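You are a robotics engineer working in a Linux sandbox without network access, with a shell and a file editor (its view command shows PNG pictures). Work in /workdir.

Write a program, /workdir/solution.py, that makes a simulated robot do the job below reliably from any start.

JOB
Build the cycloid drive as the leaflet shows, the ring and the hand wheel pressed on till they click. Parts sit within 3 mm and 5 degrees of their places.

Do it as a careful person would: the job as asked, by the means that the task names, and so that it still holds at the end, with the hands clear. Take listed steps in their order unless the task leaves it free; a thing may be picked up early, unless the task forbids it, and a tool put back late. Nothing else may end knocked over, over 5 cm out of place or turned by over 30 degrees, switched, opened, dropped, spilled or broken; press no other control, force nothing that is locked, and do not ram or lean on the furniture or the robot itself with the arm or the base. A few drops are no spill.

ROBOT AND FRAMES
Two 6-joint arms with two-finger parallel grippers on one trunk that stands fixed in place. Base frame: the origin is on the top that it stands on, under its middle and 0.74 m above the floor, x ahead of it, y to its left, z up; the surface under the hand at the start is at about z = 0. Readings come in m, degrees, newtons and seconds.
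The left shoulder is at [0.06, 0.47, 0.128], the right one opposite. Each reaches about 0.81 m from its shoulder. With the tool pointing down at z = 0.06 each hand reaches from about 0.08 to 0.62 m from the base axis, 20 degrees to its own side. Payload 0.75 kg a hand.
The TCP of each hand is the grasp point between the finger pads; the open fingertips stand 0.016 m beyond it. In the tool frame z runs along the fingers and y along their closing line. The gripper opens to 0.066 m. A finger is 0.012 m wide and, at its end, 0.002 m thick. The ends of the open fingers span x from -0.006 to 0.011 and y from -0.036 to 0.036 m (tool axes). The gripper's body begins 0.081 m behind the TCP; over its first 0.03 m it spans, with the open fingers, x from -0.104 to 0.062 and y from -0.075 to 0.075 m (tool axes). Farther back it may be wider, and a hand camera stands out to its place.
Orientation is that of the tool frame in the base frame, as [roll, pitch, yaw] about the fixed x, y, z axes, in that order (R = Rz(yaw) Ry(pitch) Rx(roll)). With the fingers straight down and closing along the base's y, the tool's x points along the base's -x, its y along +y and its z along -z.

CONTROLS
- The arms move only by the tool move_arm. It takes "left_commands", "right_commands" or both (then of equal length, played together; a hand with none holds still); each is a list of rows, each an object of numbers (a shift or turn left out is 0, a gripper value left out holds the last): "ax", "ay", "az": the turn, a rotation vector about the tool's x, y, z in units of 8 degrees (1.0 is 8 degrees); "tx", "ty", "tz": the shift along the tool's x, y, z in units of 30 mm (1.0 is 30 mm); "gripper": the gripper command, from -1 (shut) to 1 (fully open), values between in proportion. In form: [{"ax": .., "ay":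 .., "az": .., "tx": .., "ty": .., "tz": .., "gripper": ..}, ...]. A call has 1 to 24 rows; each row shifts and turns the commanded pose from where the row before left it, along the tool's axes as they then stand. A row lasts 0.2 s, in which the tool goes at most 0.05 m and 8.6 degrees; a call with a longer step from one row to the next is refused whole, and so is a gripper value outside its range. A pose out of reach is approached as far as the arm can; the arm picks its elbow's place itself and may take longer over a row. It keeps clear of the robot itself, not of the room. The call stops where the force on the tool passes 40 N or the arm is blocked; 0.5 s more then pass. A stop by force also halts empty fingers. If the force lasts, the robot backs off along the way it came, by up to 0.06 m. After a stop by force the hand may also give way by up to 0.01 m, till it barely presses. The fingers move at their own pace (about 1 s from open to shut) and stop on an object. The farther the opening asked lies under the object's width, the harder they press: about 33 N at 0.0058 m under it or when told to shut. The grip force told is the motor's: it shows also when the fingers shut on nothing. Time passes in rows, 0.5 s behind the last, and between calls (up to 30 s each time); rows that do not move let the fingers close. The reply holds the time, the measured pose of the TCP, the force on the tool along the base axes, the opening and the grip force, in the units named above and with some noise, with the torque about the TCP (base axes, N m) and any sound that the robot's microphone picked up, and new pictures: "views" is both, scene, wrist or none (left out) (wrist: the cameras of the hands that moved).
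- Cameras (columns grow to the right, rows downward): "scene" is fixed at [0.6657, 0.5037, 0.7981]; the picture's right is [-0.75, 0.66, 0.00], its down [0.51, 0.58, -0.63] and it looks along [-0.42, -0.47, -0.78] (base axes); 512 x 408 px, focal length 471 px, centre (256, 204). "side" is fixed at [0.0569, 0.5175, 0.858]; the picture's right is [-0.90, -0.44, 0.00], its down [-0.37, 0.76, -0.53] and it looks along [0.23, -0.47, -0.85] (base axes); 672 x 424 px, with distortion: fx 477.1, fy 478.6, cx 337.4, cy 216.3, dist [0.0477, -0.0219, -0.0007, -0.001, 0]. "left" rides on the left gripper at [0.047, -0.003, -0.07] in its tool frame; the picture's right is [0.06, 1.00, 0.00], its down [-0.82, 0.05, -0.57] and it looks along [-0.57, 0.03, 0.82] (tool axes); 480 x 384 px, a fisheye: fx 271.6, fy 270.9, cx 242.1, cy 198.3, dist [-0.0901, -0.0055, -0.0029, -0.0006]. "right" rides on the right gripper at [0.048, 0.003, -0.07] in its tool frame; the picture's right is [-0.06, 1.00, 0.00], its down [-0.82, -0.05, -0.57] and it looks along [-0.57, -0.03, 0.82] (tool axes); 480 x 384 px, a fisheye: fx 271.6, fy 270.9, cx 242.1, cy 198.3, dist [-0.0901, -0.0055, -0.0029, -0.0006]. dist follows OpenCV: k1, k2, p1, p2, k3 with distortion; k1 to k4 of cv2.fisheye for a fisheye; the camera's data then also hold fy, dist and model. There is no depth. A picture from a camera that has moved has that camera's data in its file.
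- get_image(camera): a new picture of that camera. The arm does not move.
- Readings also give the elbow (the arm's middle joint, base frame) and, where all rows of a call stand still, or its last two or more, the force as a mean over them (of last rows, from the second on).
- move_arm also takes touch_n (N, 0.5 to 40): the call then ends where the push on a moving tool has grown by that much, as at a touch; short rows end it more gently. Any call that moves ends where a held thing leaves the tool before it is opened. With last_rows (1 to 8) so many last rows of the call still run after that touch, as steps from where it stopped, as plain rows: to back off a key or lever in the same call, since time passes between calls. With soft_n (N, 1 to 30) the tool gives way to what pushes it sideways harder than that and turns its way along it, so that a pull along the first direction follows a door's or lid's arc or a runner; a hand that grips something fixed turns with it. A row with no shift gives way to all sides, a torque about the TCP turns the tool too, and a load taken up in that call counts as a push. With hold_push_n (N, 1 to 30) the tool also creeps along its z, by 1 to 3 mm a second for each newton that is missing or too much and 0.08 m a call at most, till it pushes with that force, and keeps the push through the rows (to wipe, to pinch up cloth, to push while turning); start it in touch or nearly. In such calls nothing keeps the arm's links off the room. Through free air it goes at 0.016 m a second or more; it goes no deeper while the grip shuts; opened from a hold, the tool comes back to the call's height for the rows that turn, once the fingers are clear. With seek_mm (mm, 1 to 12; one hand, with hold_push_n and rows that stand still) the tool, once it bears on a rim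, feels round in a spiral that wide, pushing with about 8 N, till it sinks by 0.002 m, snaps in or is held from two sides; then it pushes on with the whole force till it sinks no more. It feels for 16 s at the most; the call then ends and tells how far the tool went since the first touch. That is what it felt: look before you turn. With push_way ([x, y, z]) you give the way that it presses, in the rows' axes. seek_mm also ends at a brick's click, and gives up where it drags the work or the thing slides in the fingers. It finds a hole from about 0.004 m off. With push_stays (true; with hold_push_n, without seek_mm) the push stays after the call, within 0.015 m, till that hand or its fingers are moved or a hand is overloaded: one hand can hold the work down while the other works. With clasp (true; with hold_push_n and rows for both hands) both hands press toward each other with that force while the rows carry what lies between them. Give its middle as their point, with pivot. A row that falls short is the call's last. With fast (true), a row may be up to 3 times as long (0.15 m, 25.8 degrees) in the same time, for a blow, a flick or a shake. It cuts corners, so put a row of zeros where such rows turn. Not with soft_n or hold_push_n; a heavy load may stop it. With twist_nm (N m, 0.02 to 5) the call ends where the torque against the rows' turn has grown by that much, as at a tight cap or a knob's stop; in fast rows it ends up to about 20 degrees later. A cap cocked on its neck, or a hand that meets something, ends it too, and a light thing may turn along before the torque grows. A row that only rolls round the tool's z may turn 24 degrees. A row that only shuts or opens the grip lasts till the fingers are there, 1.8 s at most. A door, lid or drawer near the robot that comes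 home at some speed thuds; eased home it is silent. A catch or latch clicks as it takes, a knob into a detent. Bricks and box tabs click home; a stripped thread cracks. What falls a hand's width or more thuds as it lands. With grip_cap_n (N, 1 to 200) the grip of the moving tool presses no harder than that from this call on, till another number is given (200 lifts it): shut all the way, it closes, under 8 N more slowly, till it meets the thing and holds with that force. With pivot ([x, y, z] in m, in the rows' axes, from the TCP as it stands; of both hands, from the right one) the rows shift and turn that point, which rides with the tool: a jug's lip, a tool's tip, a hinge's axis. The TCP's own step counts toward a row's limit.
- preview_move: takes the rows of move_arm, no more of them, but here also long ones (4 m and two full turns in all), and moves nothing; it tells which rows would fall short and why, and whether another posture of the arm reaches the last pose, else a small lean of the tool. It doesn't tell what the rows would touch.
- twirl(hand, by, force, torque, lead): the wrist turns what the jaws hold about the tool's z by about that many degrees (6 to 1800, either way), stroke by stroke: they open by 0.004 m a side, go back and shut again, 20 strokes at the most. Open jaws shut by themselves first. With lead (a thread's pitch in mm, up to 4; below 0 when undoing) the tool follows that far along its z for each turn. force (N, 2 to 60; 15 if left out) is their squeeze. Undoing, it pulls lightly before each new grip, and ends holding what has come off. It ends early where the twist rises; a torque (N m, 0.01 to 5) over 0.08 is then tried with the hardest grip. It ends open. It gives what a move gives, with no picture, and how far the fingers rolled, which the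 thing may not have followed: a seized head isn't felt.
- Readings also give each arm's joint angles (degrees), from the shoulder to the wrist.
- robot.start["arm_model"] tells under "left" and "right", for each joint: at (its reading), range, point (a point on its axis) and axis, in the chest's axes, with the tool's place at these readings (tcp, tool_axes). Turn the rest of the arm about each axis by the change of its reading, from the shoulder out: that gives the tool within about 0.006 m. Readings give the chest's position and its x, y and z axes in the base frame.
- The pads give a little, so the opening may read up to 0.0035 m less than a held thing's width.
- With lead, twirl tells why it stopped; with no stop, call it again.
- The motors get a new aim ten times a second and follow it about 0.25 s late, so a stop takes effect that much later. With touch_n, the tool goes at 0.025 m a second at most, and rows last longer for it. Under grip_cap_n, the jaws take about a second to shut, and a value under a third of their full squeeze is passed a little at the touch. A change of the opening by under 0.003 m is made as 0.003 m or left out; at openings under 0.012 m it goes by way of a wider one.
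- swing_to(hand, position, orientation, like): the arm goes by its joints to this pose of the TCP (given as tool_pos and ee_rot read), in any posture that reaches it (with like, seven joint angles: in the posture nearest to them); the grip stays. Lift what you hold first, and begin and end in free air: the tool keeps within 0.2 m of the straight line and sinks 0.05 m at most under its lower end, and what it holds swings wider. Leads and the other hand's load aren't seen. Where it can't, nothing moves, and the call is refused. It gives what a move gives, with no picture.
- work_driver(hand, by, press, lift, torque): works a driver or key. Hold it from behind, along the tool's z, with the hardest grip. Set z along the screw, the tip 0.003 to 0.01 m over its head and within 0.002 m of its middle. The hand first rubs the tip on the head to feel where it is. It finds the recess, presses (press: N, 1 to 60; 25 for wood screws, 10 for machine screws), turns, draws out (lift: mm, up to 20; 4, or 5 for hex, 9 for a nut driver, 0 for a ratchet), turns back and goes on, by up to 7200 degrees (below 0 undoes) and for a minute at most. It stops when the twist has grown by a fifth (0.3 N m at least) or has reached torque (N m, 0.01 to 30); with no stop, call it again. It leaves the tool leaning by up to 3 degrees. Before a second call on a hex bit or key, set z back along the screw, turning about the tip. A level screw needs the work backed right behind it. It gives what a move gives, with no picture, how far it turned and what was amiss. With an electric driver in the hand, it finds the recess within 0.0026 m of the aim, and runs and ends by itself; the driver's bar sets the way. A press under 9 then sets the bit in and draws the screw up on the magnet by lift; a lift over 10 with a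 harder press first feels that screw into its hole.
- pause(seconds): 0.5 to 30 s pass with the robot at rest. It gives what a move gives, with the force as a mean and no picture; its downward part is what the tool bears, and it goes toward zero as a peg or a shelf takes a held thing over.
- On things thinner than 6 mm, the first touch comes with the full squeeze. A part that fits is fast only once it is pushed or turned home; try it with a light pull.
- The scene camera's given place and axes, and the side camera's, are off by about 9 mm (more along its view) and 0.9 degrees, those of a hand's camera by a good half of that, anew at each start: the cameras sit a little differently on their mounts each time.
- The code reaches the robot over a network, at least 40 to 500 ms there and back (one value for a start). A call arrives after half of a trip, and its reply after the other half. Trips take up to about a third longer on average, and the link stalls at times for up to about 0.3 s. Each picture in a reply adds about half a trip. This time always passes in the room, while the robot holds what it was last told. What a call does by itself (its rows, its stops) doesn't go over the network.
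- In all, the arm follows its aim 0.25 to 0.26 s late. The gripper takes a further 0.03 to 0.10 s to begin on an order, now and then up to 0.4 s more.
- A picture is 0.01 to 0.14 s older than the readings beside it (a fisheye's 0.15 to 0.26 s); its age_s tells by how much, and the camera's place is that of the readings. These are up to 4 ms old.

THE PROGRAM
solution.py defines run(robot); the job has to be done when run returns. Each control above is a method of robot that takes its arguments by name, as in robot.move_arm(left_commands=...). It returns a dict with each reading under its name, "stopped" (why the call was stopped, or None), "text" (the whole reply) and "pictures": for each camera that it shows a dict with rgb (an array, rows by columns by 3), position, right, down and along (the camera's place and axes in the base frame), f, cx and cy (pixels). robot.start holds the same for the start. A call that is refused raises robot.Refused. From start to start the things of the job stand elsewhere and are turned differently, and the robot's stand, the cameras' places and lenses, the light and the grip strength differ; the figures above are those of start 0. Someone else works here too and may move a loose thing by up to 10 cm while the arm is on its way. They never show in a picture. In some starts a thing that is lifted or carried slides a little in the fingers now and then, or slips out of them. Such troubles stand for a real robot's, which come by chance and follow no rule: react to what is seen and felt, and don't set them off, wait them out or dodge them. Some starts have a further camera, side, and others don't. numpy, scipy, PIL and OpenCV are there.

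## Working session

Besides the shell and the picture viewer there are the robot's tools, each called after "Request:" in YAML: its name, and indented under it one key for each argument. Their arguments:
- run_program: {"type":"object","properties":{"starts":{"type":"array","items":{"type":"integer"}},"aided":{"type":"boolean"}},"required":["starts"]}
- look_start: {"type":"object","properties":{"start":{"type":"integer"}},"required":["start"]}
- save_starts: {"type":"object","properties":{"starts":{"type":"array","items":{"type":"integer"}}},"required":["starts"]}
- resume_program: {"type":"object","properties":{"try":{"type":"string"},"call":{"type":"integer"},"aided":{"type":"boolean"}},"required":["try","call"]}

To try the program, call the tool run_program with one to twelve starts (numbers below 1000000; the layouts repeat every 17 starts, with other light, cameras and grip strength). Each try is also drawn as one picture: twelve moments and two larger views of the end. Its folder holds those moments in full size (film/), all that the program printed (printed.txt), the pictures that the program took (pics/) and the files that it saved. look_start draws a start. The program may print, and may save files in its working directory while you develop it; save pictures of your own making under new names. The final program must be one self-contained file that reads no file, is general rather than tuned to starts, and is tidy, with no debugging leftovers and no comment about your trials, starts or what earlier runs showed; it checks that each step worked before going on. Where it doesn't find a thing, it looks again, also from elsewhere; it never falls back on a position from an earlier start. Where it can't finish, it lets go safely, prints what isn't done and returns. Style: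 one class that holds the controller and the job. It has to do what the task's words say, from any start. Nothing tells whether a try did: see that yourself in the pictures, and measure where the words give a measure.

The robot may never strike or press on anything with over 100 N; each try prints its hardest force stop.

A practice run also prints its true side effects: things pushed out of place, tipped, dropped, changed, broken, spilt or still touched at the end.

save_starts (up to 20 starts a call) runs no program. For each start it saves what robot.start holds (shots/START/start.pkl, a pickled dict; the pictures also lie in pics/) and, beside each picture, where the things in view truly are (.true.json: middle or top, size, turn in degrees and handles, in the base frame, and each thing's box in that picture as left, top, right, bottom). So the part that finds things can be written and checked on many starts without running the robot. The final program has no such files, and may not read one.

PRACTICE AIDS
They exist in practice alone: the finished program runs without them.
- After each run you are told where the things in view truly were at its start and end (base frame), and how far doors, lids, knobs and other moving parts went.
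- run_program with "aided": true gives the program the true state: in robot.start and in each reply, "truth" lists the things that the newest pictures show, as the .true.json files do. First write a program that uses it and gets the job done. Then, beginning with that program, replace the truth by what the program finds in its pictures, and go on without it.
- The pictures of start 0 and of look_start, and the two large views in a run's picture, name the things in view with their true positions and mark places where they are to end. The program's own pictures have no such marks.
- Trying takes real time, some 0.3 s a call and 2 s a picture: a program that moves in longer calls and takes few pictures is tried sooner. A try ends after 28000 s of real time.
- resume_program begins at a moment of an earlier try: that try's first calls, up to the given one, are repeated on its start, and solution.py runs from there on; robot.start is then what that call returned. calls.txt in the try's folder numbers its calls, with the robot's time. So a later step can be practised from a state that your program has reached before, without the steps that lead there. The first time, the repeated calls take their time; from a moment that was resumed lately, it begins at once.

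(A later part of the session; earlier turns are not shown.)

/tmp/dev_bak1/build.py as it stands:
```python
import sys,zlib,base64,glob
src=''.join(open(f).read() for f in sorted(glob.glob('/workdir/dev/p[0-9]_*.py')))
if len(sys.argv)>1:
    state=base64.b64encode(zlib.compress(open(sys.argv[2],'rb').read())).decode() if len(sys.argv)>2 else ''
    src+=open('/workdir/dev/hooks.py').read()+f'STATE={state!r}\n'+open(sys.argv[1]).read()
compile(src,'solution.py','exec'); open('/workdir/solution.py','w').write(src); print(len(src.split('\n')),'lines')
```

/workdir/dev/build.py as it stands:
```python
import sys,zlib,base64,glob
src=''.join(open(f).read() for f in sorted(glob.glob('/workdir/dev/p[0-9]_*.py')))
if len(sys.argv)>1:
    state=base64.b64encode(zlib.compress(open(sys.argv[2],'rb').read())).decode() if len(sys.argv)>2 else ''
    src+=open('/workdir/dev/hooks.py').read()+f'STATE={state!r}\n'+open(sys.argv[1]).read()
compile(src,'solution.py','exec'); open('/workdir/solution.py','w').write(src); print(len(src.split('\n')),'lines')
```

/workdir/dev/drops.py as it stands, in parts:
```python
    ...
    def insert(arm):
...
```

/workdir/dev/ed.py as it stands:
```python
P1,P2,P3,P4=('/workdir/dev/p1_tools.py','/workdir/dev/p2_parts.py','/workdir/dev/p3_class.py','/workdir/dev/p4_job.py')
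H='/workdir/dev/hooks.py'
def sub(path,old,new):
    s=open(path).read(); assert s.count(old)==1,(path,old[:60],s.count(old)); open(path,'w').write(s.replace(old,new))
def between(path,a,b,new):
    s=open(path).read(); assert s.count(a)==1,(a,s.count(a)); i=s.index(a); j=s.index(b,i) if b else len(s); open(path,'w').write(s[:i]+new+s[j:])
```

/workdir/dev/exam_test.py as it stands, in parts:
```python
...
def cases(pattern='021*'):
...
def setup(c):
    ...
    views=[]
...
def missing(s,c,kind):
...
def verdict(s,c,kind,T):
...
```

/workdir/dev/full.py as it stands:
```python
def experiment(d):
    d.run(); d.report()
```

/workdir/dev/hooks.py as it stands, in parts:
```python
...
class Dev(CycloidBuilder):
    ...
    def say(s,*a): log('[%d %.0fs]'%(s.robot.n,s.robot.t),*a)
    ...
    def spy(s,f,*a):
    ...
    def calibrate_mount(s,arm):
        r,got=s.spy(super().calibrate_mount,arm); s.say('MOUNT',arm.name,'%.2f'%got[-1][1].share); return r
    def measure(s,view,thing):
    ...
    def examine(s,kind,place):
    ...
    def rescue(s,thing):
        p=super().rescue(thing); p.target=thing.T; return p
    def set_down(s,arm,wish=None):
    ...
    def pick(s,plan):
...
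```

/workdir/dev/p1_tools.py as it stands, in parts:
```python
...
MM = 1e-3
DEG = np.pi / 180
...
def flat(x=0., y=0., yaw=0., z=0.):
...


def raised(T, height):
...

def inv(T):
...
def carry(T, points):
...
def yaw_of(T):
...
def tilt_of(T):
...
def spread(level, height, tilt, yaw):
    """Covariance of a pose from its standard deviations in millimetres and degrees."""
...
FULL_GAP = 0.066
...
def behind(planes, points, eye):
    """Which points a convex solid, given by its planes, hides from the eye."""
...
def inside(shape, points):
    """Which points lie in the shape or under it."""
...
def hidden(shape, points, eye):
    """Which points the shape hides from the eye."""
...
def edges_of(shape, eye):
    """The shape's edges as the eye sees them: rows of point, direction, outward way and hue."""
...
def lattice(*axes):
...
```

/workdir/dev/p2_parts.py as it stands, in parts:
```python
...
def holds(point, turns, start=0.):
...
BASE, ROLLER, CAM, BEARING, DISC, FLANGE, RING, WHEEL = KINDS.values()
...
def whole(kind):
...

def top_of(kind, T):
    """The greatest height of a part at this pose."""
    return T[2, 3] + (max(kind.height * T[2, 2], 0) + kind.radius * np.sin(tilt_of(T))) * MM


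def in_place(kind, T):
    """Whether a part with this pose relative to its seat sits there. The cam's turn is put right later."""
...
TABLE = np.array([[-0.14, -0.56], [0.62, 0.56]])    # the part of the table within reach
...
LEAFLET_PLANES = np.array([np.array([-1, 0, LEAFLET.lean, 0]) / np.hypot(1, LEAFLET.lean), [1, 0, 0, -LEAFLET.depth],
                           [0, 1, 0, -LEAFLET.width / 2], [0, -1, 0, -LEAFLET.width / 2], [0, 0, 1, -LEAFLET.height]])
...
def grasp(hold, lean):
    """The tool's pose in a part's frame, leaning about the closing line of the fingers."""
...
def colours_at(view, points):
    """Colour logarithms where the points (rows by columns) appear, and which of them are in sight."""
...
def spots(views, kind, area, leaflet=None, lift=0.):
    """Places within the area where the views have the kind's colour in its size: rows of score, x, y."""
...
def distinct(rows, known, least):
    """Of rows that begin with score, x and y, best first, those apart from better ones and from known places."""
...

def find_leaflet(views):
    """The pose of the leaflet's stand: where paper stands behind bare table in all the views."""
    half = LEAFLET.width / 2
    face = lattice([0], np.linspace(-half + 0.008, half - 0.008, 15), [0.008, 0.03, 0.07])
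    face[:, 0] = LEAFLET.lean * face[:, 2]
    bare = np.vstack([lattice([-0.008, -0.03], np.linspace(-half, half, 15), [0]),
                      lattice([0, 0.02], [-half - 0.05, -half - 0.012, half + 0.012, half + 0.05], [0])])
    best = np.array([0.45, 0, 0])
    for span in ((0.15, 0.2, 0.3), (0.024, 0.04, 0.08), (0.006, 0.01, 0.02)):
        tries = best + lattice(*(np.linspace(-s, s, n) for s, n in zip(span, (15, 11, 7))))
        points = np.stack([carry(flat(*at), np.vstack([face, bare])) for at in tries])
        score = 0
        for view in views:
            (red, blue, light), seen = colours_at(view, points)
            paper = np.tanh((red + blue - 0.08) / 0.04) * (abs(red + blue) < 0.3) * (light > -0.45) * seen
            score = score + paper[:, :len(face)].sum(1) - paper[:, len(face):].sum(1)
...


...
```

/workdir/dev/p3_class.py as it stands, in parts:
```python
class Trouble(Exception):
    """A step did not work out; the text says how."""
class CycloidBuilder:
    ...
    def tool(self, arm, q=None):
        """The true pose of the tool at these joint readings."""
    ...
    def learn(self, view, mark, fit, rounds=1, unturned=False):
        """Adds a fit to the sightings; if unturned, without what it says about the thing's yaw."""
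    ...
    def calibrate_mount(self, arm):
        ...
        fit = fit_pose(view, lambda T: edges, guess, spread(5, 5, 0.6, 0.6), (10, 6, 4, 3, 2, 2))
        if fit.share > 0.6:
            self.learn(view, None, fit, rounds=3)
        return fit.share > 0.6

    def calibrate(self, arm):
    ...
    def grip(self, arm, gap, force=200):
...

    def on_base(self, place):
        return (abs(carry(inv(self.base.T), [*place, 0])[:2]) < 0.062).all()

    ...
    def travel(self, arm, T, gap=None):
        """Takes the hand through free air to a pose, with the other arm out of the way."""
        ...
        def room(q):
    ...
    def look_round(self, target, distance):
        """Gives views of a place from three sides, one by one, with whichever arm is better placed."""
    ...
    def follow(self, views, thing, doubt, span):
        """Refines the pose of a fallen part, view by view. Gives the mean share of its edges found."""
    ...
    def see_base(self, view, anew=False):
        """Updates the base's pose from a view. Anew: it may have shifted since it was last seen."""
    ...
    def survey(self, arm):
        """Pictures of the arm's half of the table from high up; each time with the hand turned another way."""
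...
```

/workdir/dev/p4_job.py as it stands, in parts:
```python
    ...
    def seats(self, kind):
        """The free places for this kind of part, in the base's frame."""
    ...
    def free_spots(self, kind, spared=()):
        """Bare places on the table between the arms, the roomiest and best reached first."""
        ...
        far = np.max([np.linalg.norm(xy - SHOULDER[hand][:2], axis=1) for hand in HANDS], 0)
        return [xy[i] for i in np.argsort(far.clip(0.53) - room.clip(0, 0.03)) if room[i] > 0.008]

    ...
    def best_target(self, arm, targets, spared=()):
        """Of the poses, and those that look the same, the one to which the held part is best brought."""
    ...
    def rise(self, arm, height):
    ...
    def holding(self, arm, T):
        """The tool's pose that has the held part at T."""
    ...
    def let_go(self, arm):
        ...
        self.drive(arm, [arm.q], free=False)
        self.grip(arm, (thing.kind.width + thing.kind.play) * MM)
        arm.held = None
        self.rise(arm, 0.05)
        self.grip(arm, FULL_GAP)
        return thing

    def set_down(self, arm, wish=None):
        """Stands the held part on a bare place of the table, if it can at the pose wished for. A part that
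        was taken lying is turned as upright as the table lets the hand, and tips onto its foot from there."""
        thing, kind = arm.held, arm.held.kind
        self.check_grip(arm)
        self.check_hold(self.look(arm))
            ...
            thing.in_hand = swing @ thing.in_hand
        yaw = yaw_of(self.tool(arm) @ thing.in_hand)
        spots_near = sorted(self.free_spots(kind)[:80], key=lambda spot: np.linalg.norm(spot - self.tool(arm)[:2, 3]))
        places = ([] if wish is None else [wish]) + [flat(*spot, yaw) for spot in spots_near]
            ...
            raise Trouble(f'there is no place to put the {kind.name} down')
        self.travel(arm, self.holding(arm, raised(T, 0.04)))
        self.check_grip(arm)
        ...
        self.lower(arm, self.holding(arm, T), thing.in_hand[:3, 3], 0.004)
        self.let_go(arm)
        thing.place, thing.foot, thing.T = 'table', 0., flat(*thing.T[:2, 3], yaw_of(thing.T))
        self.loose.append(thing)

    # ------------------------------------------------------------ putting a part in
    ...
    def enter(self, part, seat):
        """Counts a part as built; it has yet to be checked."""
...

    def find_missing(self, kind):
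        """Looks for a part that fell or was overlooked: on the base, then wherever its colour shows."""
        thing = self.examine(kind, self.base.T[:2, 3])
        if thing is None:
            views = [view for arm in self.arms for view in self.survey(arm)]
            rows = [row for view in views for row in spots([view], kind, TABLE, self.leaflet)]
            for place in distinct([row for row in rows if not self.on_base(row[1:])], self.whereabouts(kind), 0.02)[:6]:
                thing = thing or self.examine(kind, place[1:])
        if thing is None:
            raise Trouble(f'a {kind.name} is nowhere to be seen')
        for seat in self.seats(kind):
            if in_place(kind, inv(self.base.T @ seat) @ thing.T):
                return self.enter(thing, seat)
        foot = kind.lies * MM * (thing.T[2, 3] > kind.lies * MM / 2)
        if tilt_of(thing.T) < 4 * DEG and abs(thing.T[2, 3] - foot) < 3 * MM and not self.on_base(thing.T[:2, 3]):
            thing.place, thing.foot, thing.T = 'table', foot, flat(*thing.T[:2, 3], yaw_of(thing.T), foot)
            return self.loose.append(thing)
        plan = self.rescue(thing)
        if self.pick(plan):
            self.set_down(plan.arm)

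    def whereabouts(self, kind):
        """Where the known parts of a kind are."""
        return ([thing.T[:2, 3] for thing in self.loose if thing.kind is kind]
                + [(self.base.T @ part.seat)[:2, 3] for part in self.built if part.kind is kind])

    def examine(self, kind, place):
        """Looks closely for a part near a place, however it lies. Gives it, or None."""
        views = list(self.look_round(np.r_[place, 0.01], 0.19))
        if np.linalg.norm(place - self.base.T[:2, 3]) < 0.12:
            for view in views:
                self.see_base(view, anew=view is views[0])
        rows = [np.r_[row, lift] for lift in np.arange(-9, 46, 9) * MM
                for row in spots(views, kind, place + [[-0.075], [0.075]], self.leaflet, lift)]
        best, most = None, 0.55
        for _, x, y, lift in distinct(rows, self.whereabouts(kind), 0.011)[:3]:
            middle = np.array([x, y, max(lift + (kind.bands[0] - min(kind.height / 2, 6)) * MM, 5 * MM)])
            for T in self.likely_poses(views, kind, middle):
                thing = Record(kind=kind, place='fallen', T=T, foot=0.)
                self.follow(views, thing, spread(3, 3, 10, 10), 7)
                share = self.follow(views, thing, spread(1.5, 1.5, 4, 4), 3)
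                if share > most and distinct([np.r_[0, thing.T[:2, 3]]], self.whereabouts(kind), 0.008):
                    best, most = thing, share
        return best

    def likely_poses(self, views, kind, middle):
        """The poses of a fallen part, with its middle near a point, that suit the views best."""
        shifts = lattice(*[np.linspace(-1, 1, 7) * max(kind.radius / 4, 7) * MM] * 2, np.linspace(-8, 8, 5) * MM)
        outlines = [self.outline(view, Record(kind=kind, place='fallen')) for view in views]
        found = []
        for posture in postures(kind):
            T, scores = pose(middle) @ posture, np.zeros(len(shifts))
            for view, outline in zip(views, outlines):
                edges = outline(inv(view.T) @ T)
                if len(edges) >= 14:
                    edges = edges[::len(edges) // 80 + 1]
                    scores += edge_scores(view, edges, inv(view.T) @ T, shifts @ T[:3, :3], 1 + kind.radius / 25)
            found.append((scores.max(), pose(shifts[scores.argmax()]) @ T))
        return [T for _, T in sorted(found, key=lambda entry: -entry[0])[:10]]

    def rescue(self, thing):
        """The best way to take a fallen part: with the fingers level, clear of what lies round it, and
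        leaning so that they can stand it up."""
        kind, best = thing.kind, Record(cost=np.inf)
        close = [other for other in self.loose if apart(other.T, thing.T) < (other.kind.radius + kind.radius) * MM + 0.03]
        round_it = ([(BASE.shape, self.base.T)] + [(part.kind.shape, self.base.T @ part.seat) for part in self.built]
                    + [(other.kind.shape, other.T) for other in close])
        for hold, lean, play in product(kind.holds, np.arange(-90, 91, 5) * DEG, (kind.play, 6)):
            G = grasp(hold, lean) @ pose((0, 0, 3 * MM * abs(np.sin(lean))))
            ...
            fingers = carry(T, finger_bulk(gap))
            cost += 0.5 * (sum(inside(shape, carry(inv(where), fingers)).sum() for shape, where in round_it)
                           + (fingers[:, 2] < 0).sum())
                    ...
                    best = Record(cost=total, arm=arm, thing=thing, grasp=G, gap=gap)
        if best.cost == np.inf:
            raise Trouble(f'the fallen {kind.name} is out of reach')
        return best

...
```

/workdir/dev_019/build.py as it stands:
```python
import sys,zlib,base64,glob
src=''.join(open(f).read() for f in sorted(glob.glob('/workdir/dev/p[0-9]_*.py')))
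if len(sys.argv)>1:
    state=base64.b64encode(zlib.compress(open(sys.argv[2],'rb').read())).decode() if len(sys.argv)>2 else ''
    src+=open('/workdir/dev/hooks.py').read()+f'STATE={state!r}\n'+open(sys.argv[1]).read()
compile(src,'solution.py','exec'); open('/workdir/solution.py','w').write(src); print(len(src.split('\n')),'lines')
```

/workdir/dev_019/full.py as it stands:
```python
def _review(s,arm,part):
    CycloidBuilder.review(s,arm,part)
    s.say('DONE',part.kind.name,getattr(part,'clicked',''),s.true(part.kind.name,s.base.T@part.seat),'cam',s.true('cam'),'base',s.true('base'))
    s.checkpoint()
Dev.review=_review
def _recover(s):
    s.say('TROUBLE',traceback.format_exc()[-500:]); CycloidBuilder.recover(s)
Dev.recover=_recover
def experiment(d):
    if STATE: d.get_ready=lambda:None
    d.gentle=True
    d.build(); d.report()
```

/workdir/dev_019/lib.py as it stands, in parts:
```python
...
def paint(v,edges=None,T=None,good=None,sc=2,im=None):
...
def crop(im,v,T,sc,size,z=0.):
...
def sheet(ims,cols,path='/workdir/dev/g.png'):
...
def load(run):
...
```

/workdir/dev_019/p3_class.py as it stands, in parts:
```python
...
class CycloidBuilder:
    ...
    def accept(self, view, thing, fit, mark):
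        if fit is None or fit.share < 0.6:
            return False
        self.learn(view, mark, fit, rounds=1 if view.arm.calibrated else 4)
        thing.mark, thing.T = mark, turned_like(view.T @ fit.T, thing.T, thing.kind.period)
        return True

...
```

View /workdir/dev/g.png

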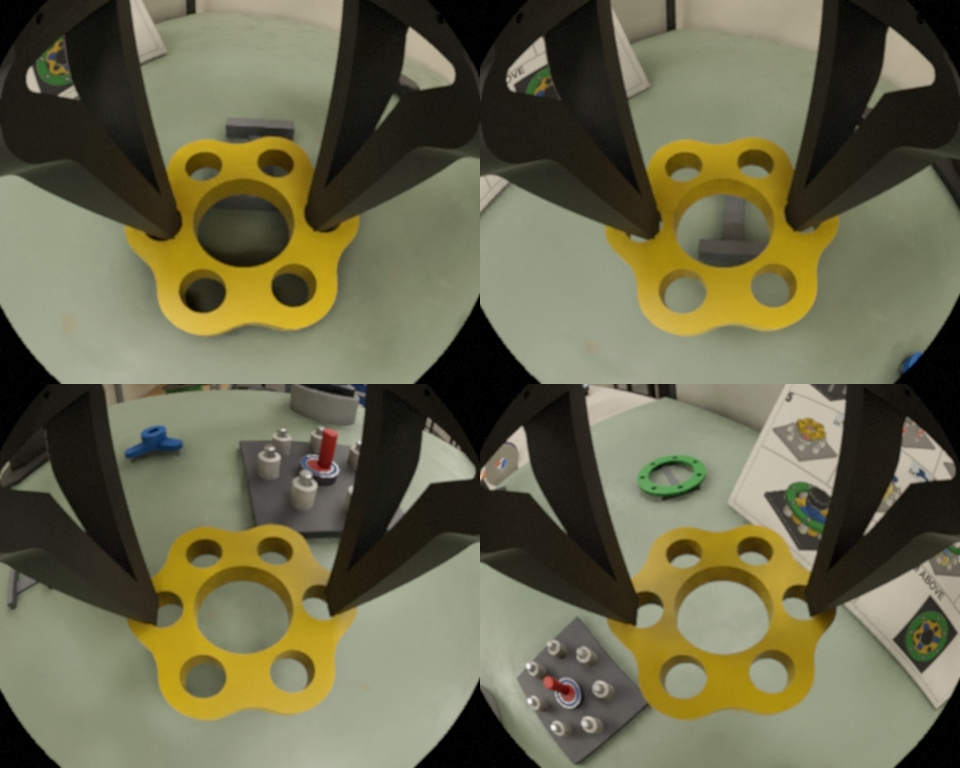

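```bash
cd /workdir; grep "DONE roller" runs/021_start125/log.txt | cut -c1-110; grep -h MOUNT runs/021*/log.txt | awk '{print $NF}' | tr '\n' ' '; echo; python3 - <<'EOF'
import sys; sys.path.insert(0,'dev')
from lib import *
V,F,M=load('021_start125')
for i in range(len(V)):
    r=[t['centre'] for t in V[i]['truth'] if t['name']=='roller']
    if i%25==0: print(i,V[i]['call'],len(r),[tuple(round(x*1000) for x in c) for c in r])
EOF
```

```text
[130 258s] DONE roller False TRUE [220. -22.  10.] yaw 89.0 tilt 0 cam TRUE [ 153. -365.    0.] yaw -102.0 til
[415 840s] DONE roller False TRUE [209.  47.  10.] yaw 62.0 tilt 0 cam TRUE [ 153. -365.    0.] yaw -102.0 til
[562 1111s] DONE roller False TRUE [245.  62.  10.] yaw 15.0 tilt 0 cam TRUE [ 153. -365.    0.] yaw -102.0 ti
[705 1380s] DONE roller False TRUE [259. -24.  10.] yaw 67.0 tilt 0 cam TRUE [ 153. -365.    0.] yaw -102.0 ti
[734 1436s] DONE roller False TRUE [285.   5.  10.] yaw -91.0 tilt 0 cam TRUE [ 153. -365.    0.] yaw -102.0 t
[765 1488s] DONE roller False TRUE [279.  44.  10.] yaw 31.0 tilt 0 cam TRUE [ 153. -365.    0.] yaw -102.0 ti
[796 1546s] DONE roller False TRUE [198.  10.  10.] yaw 92.0 tilt 0 cam TRUE [ 153. -365.    0.] yaw -102.0 ti
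0.99 0.99 0.96 0.94 1.00 1.00 0.99 0.97 0.95 0.98 1.00 0.97 0.98 0.97 0.95 0.97 
0 2 7 [(350, 308, 9), (396, 268, 9), (63, 100, 9), (400, -51, 9), (124, -67, 9), (433, -119, 9), (244, 135, 9)]
25 83 7 [(350, 308, 9), (396, 268, 9), (63, 100, 9), (400, -51, 9), (124, -67, 9), (433, -119, 9), (244, 135, 9)]
50 181 7 [(220, -22, 19), (383, 186, 24), (63, 100, 9), (400, -51, 9), (124, -67, 9), (433, -119, 9), (244, 135, 9)]
75 276 7 [(220, -22, 19), (383, 186, 24), (63, 100, 9), (400, -51, 9), (148, -130, 9), (433, -119, 9), (244, 135, 9)]
100 368 7 [(220, -22, 19), (383, 186, 24), (63, 100, 9), (400, -51, 9), (148, -130, 9), (433, -119, 9), (244, 135, 9)]
125 470 7 [(220, -22, 19), (358, 69, 8), (63, 100, 9), (400, -51, 9), (148, -130, 9), (433, -119, 9), (209, 47, 19)]
150 577 7 [(220, -22, 19), (245, 62, 19), (63, 100, 9), (400, -51, 9), (148, -130, 9), (433, -119, 9), (209, 47, 19)]
175 666 7 [(220, -22, 19), (245, 62, 19), (63, 100, 9), (400, -51, 9), (101, -130, 53), (433, -119, 9), (209, 47, 19)]
200 778 7 [(220, -22, 19), (245, 62, 19), (63, 100, 9), (285, 5, 19), (259, -24, 19), (279, 44, 19), (209, 47, 19)]
225 884 7 [(220, -22, 19), (245, 62, 19), (197, 10, 19), (286, 5, 19), (259, -24, 19), (279, 44, 19), (209, 48, 19)]
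250 986 7 [(220, -22, 19), (245, 62, 19), (197, 10, 19), (286, 5, 19), (259, -24, 19), (279, 44, 19), (209, 48, 19)]
275 1077 7 [(220, -22, 19), (245, 62, 19), (197, 10, 19), (286, 5, 19), (259, -24, 19), (279, 44, 19), (209, 48, 19)]
300 1192 7 [(220, -22, 19), (245, 62, 19), (197, 10, 19), (286, 5, 19), (259, -24, 19), (279, 44, 19), (209, 48, 19)]
325 1360 7 [(220, -22, 19), (245, 63, 19), (197, 10, 19), (285, 5, 19), (259, -24, 19), (279, 44, 19), (208, 48, 19)]
350 1544 7 [(220, -23, 19), (242, 62, 19), (196, 8, 19), (284, 5, 19), (259, -24, 19), (276, 44, 19), (207, 46, 19)]
375 1670 7 [(220, -23, 19), (242, 62, 19), (196, 8, 19), (284, 6, 19), (259, -24, 19), (276, 44, 19), (206, 46, 19)]
400 1837 7 [(221, -22, 19), (242, 63, 19), (197, 9, 19), (284, 7, 19), (259, -23, 19), (276, 45, 19), (206, 47, 19)]
425 1954 7 [(220, -21, 19), (240, 64, 19), (196, 9, 19), (284, 9, 19), (259, -22, 19), (275, 47, 19), (205, 47, 19)]
```

```bash
cd /workdir; cat > /tmp/ed1.py <<'EOF'
exec(open('/workdir/dev/ed.py').read())
sub(P3,'''        if fit.share > 0.6:
            self.learn(view, None, fit, rounds=3)
        return fit.share > 0.6
''','''        if fit is None or fit.share < 0.6:
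            raise Trouble(f'the {arm.name} camera does not show its fingers clearly')
        self.learn(view, None, fit, rounds=3)
''')
between(P4,'    def find_missing(self, kind):','    def whereabouts(self, kind):','''    def find_missing(self, kind):
        """Gets back a part that fell or was overlooked."""
        for place in self.likely_places(kind):
            thing = self.examine(kind, place)
            if thing and self.recover(thing):
                return
        raise Trouble(f'a {kind.name} is still missing')

    def likely_places(self, kind):
        """Where to look for a missing part: on the base, then wherever a survey shows its colour."""
        yield self.base.T[:2, 3]
        views = [view for arm in self.arms for view in self.survey(arm)]
        rows = [row for view in views for row in spots([view], kind, TABLE, self.leaflet)]
        rows = [row for row in rows if np.linalg.norm(row[1:] - self.base.T[:2, 3]) > 0.06]
        yield from (row[1:] for row in distinct(rows, self.whereabouts(kind), 0.02)[:6])

    def recover(self, thing):
        """Lists a found part as built or as loose; if it lies badly, stands it on the table first."""
        kind = thing.kind
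        seat = next((seat for seat in self.seats(kind) if in_place(kind, inv(self.base.T @ seat) @ thing.T)), None)
        foot = kind.lies * MM * (thing.T[2, 3] > kind.lies * MM / 2)
        if seat is not None:
            self.enter(thing, seat)
        elif tilt_of(thing.T) < 4 * DEG and abs(thing.T[2, 3] - foot) < 3 * MM and not self.on_base(thing.T[:2, 3]):
            self.list_as_loose(thing, foot)
        else:
            plan = self.rescue(thing)
            if plan.cost == np.inf or not self.pick(plan):
                return False
            self.set_down(plan.arm)
        return True

''')
between(P4,'    def examine(self, kind, place):','    def likely_poses(','''    def examine(self, kind, place):
        """Looks closely for a part near a place, however it lies. Gives it, or None."""
        views = list(self.look_round(np.r_[place, 0.01], 0.19))
        if np.linalg.norm(place - self.base.T[:2, 3]) < 0.12:
            for view in views:
                self.see_base(view, anew=view is views[0])
        return self.identify(views, kind, place)

    def identify(self, views, kind, place):
        """The part near a place, other than the known ones, whose edges and colour suit all the views."""
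        rows = [np.r_[row, lift] for lift in np.arange(-9, 46, 9) * MM
                for row in spots(views, kind, place + [[-0.075], [0.075]], self.leaflet, lift)
                if np.linalg.norm(row[1:] - place) < 0.075]
        best, most = None, 0.65
        for _, x, y, lift in distinct(rows, self.whereabouts(kind), 0.011)[:4]:
            middle = np.array([x, y, max(lift + (kind.bands[0] - min(kind.height / 2, 6)) * MM, 5 * MM)])
            for T in self.likely_poses(views, kind, middle):
                thing = Record(kind=kind, place='fallen', T=T, foot=0.)
                self.follow(views, thing, spread(3, 3, 10, 10), 7)
                share = self.follow(views, thing, spread(1.5, 1.5, 4, 4), 3)
                if (share > most and distinct([np.r_[0, thing.T[:2, 3]]], self.whereabouts(kind), 0.008)
                        and np.mean([self.colour_share(view, thing) for view in views]) > 0.3):
                    best, most = thing, share
        return best

    def colour_share(self, view, thing):
        """How much of a fallen part a view has in its colour, where no known thing accounts for that."""
        kind, eye = thing.kind, view.T[:3, 3]
        points = carry(thing.T, bulk(kind))
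        colours, seen = colours_at(view, points[None])
        seen = seen[0] & (points[:, 2] > -2 * MM)
        beyond = carry(inv(self.leaflet), eye + 1.2 * (points - eye))
        alike = behind(LEAFLET_PLANES, beyond, carry(inv(self.leaflet), eye))
        for other, T in self.assembly():
            own_points, own_eye = carry(inv(T), points), carry(inv(T), eye)
            seen &= ~hidden(other.shape, own_points, own_eye)
            alike[hidden(other.shape, own_points, 2 * own_points - own_eye)] = other.colour is kind.colour
        return (kind.colour(*colours)[0] * (seen & ~alike)).mean()

''')
sub(P4,'''        round_it = ([(BASE.shape, self.base.T)] + [(part.kind.shape, self.base.T @ part.seat) for part in self.built]
                    + [(other.kind.shape, other.T) for other in close])
''','''        round_it = self.assembly() + [(other.kind, other.T) for other in close]
''')
sub(P4,'sum(inside(shape, carry(inv(where), fingers)).sum() for shape, where in round_it)','sum(inside(other.shape, carry(inv(where), fingers)).sum() for other, where in round_it)')
sub(P4,'''        if best.cost == np.inf:
            raise Trouble(f'the fallen {kind.name} is out of reach')
''','')
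sub(P3,'''    def on_base(self, place):''','''    def assembly(self):
        """The kinds and poses of the base and its parts, from the bottom up."""
        return [(BASE, self.base.T)] + [(part.kind, self.base.T @ part.seat) for part in self.built]

    def on_base(self, place):''')
sub(P2,'''def top_of(kind, T):''','''def bulk(kind):
    """Points that fill a part."""
    across = np.linspace(-kind.radius, kind.radius, 15)
    points = lattice(across, across, np.arange(1, kind.height, 2.5)) * MM
    return points[np.any([inside([solid], points) & (points[:, 2] > solid.foot) for solid in kind.shape], 0)]


def top_of(kind, T):''')
sub(P4,'''        self.grip(arm, (thing.kind.width + thing.kind.play) * MM)
        arm.held = None
        self.rise(arm, 0.05)
        self.grip(arm, FULL_GAP)
        return thing
''','''        arm.held = None
        for _ in range(3):
            self.grip(arm, (thing.kind.width + thing.kind.play) * MM)
            self.rise(arm, 0.05)
            self.grip(arm, FULL_GAP)
            if arm.gap > FULL_GAP - 4 * MM:
                break
            self.rise(arm, -0.046)      # the part hangs on the spread fingers
        return thing
''')
between(P4,'''        yaw = yaw_of(self.tool(arm) @ thing.in_hand)
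''','''        self.travel(arm, self.holding(arm, raised(T, 0.04)))''','''        T = self.place_for(arm, wish)
        if T is None:       # it can't be stood up, so it is put down as it lies
            thing.in_hand = inv(grasp(kind.holds[0], 0))
            T = self.place_for(arm, None)
        if T is None:
            raise Trouble(f'there is no place to put the {kind.name} down')
''')
sub(P4,'''        self.let_go(arm)
        thing.place, thing.foot, thing.T = 'table', 0., flat(*thing.T[:2, 3], yaw_of(thing.T))
        self.loose.append(thing)
''','''        self.list_as_loose(self.let_go(arm), 0.)

    def place_for(self, arm, wish):
        yaw = yaw_of(self.tool(arm) @ arm.held.in_hand)
        places = ([] if wish is None else [wish]) + [flat(*spot, yaw) for spot in self.free_spots(arm.held.kind)[:80]]
        return next((T for T in (self.best_target(arm, [place]) for place in places) if T is not None), None)

    def list_as_loose(self, thing, foot):
        thing.place, thing.foot, thing.T = 'table', foot, flat(*thing.T[:2, 3], yaw_of(thing.T), foot)
        self.loose.append(thing)
''')
sub(P4,'''        return [xy[i] for i in np.argsort(far.clip(0.53) - room.clip(0, 0.03)) if room[i] > 0.008]''',
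'''        order = np.argsort(far.clip(0.53) - room.clip(0, 0.03) + 0.1 * abs(xy[:, 0] - 0.24))
        return [xy[i] for i in order if room[i] > 0.008]''')
sub(H,"r,got=s.spy(super().calibrate_mount,arm); s.say('MOUNT',arm.name,'%.2f'%got[-1][1].share); return r","r,got=s.spy(super().calibrate_mount,arm); s.say('MOUNT',arm.name,'%.2f'%got[-1][1].share)")
sub(H,"p=super().rescue(thing); p.target=thing.T; return p","p=super().rescue(thing); p.target=thing.T; s.say('RESCUE cost',p.cost); return p")
EOF
python3 /tmp/ed1.py; cat > dev/t7.py <<'EOF'
exec(open('/workdir/dev/exam_test.py').read())
def work(c):
    s,views,kind,place=setup(c); t=s.identify(views,kind,place)
    near=[(x['centre'],x['tilt']) for x in missing(s,c,kind) if np.linalg.norm(np.array(x['centre'][:2])-place)<0.08]
    if t is None and not near: return None
    return '%s #%d %s %s %s'%(c['run'],c['i'],kind.name,near,None if t is None else (verdict(s,c,kind,t.T),'%.2f'%np.mean([s.colour_share(v,t) for v in views])))
if __name__=='__main__':
    from multiprocessing import Pool
    for r in Pool(2).map(work,cases(sys.argv[1]),1):
        if r: print(r)
EOF
time python3 dev/t7.py '021*'
```

```text
021_start125 #4 roller [([0.148, -0.13, 0.009], 0)] ('RIGHT', '0.79')
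021_start125 #6 roller [([0.383, 0.186, 0.024], 0)] ('RIGHT', '0.58')
021_start125 #8 roller [([0.358, 0.069, 0.008], 90)] ('RIGHT', '0.88')
021_start125 #10 roller [([0.1, -0.13, 0.008], 90)] ('RIGHT', '0.92')
021_start125 #11 disc [([0.239, 0.017, 0.015], 0)] ('RIGHT', '0.88')
021_start125 #13 flange [([0.341, -0.374, 0.014], 0)] ('RIGHT', '0.92')
021_start125 #14 flange [([0.249, 0.016, 0.033], 5)] ('RIGHT', '0.78')
021_start126 #1 roller [([-0.064, 0.373, 0.008], 90)] ('RIGHT', '0.99')
021_start126 #4 roller [([0.477, 0.087, 0.009], 180)] None
021_start126 #10 cam [([0.236, -0.049, 0.018], 64)] ('RIGHT', '0.98')
021_start126 #11 bearing [([0.292, 0.089, 0.022], 19)] ('RIGHT', '0.40')
021_start126 #13 flange [([0.197, -0.108, 0.014], 0)] ('RIGHT', '0.95')
021_start127 #1 flange [([0.04, -0.118, 0.014], 180)] None
021_start127 #3 flange [([0.04, -0.118, 0.014], 180)] None
021_start127 #5 flange [([0.04, -0.118, 0.014], 180)] None
021_start127 #11 flange [([0.04, -0.118, 0.014], 180)] None
021_start128 #1 roller [([0.226, 0.072, 0.008], 90)] ('RIGHT', '0.91')
021_start128 #2 roller [([0.214, -0.064, 0.019], 0)] ('RIGHT', '0.72')
021_start128 #5 disc [([0.293, -0.217, 0.011], 10)] ('RIGHT', '0.97')
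021_start129 #1 roller [] ('false', '0.45')
021_start129 #24 cam [([0.121, -0.114, 0.009], 92)] ('RIGHT', '0.97')
021_start129 #26 cam [([0.108, 0.082, 0.01], 91)] ('RIGHT', '0.90')
021_start130 #0 roller [([0.289, -0.058, 0.018], 90)] ('RIGHT', '0.81')
021_start130 #4 roller [([0.215, 0.087, 0.008], 90)] ('RIGHT', '0.84')
021_start130 #7 cam [([0.205, 0.047, 0.021], 0)] ('RIGHT', '0.95')
021_start130 #8 bearing [([0.334, -0.087, 0.022], 21)] ('RIGHT', '0.56')
021_start131 #1 roller [([0.345, 0.088, 0.009], 0)] ('RIGHT', '0.54')
021_start131 #2 roller [([0.332, -0.005, 0.018], 90)] ('RIGHT', '0.81')
021_start131 #4 bearing [([0.23, -0.358, 0.005], 0)] ('RIGHT', '0.75')
021_start132 #1 roller [([0.207, 0.246, 0.008], 90)] ('RIGHT', '0.78')
021_start132 #2 roller [([0.342, 0.013, 0.018], 90)] ('RIGHT', '0.80')
021_start132 #29 ring [([0.328, 0.178, 0.012], 0)] ('RIGHT', '0.96')
real	3m45.522s
user	7m20.180s
sys	0m2.550s
```

```bash
cd /workdir; cat > dev/t8.py <<'EOF'
exec(open('/workdir/dev/exam_test.py').read())
exec(''.join(open('/workdir/dev/lib.py').readlines()[10:]))
ims=[]
for c in cases('021_start12[69]'):
    if (c['run'][-3:],c['i']) in (('126',4),('129',1)):
        s,views,kind,place=setup(c); t=s.identify(views,kind,place); print(place,None if t is None else (t.T[:3,3],t.T[:3,2],[s.colour_share(v,t) for v in views]))
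        rows = [np.r_[row, lift] for lift in np.arange(-9, 46, 9) * MM for row in spots(views, kind, place + [[-0.075], [0.075]], s.leaflet, lift)]
        print(np.array(distinct(rows, s.whereabouts(kind), 0.011))*1e3, s.leaflet[:3,3], yaw_of(s.leaflet))
        T=t.T if t else flat(0.488,0.09)
        for v in views:
            e=edges_of(whole(kind),(inv(T)@v.T)[:3,3]); ims.append(cv2.rotate(crop(paint(v,e,inv(v.T)@T,None,2),v,inv(v.T)@T,2,300),cv2.ROTATE_180))
sheet(ims,3)
EOF
python3 dev/t8.py
```

```text
[0.49 0.09] None
[[807.25 509.5    2.5   -9.  ]
 [715.9  509.5   46.    -9.  ]
 [652.67 532.   146.5   45.  ]
 [599.55 484.    88.     0.  ]
 [577.7  473.5    4.    27.  ]
 [549.48 457.    -5.    45.  ]
 [526.35 508.   170.5   -9.  ]
 [503.22 509.5   95.5   -9.  ]
 [501.49 536.5   40.    45.  ]
 [472.41 475.    17.5   45.  ]
 [432.02 505.    70.     0.  ]
 [391.   503.5  127.    18.  ]
 [378.33 481.    -5.    18.  ]
 [373.26 506.5   20.5    0.  ]
 [369.24 505.   145.    27.  ]] [ 0.5  -0.01  0.  ] 0.0
[0.35 0.02] (array([0.42, 0.01, 0.04]), array([0.85, 0.  , 0.52]), [np.float32(0.62516385), np.float32(0.16160303), np.float32(0.55732435)])
[[682.88 439.01  -0.42   9.  ]
 [662.73 439.01 -61.92   9.  ]
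 [657.15 418.01  50.58  45.  ]
 [608.65 439.01 103.08   9.  ]
 [568.06 421.01  83.58  36.  ]
 [548.12 419.51 103.08  45.  ]
 [518.62 439.01  41.58   9.  ]
 [514.86 439.01  80.58   9.  ]
 [468.9  434.51 -31.92  18.  ]
 [463.79 370.01  49.08  45.  ]
 [446.66 424.01  11.58  36.  ]
 [358.61 425.51 -52.92  36.  ]] [ 0.44 -0.02  0.  ] 0.006666666666666669
```

View /workdir/dev/g.png

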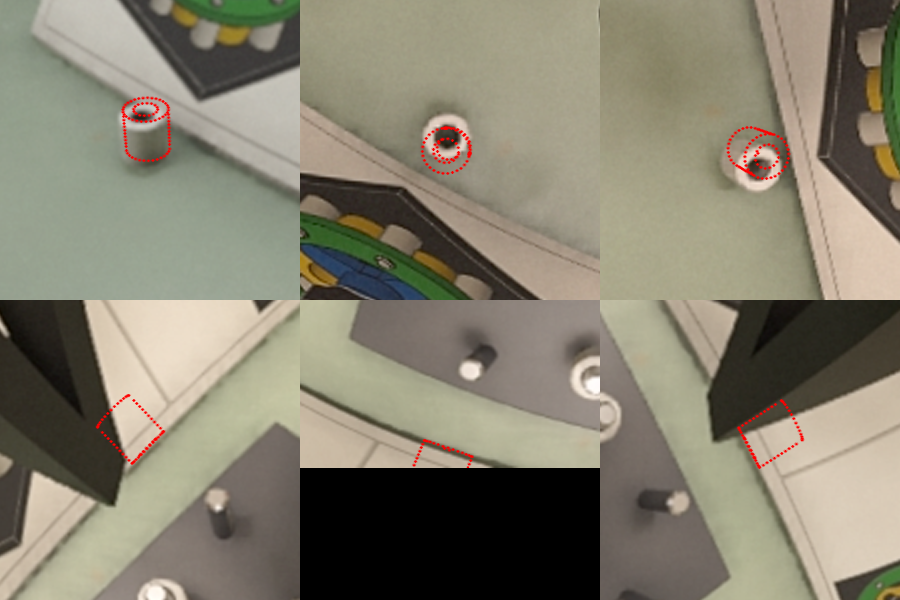

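```bash
cd /workdir; cat > /tmp/ed1.py <<'EOF'
exec(open('/workdir/dev/ed.py').read())
sub(P2,'''def find_leaflet(views):''','''def against_leaflet(view, points, leaflet):
    """Which points a view has in front of the leaflet, whose pictures can pass for parts."""
    points, eye = carry(inv(leaflet), points), carry(inv(leaflet), view.T[:3, 3])
    return behind(LEAFLET_PLANES - [0, 0, 0, 0.005], eye + (points - eye) * eye[2] / (eye[2] - points[..., 2:]), eye)


def find_leaflet(views):''')
sub(P4,'''        beyond = carry(inv(self.leaflet), eye + 1.2 * (points - eye))
        alike = behind(LEAFLET_PLANES, beyond, carry(inv(self.leaflet), eye))
''','''        alike = against_leaflet(view, points, self.leaflet)
''')
between(P4,'''        rows = [np.r_[row, lift] for lift in np.arange(-9, 46, 9) * MM''','''            for T in self.likely_poses(''','''        rows = [np.r_[row, max(lift + (kind.bands[0] - min(kind.height / 2, 6)) * MM, 5 * MM)]
                for lift in np.arange(-9, 46, 9) * MM
                for row in spots(views, kind, place + [[-0.075], [0.075]], self.leaflet, lift)]
        rows = [row for row in rows if np.linalg.norm(row[1:3] - place) < 0.075
                and not all(against_leaflet(view, row[1:], self.leaflet) for view in views)]
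        best, most = None, 0.65
        for _, *middle in distinct(rows, self.whereabouts(kind), 0.011)[:4]:
''')
EOF
python3 /tmp/ed1.py; time python3 dev/t7.py '021_start12[569]'
```

```text
021_start125 #4 roller [([0.148, -0.13, 0.009], 0)] ('RIGHT', '0.79')
021_start125 #6 roller [([0.383, 0.186, 0.024], 0)] ('RIGHT', '0.58')
021_start125 #8 roller [([0.358, 0.069, 0.008], 90)] ('RIGHT', '0.88')
021_start125 #10 roller [([0.1, -0.13, 0.008], 90)] ('RIGHT', '0.92')
021_start125 #11 disc [([0.239, 0.017, 0.015], 0)] ('RIGHT', '0.88')
021_start125 #13 flange [([0.341, -0.374, 0.014], 0)] ('RIGHT', '0.92')
021_start125 #14 flange [([0.249, 0.016, 0.033], 5)] ('RIGHT', '0.78')
021_start126 #1 roller [([-0.064, 0.373, 0.008], 90)] ('RIGHT', '0.99')
021_start126 #4 roller [([0.477, 0.087, 0.009], 180)] ('RIGHT', '0.57')
021_start126 #10 cam [([0.236, -0.049, 0.018], 64)] ('RIGHT', '0.98')
021_start126 #11 bearing [([0.292, 0.089, 0.022], 19)] ('RIGHT', '0.40')
021_start126 #13 flange [([0.197, -0.108, 0.014], 0)] ('RIGHT', '0.95')
021_start129 #24 cam [([0.121, -0.114, 0.009], 92)] ('RIGHT', '0.97')
021_start129 #26 cam [([0.108, 0.082, 0.01], 91)] ('RIGHT', '0.90')
real	1m47.202s
user	3m29.570s
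sys	0m1.088s
```

```bash
cd /workdir; python3 dev/build.py dev/full.py
```

```text
1975 lines
```

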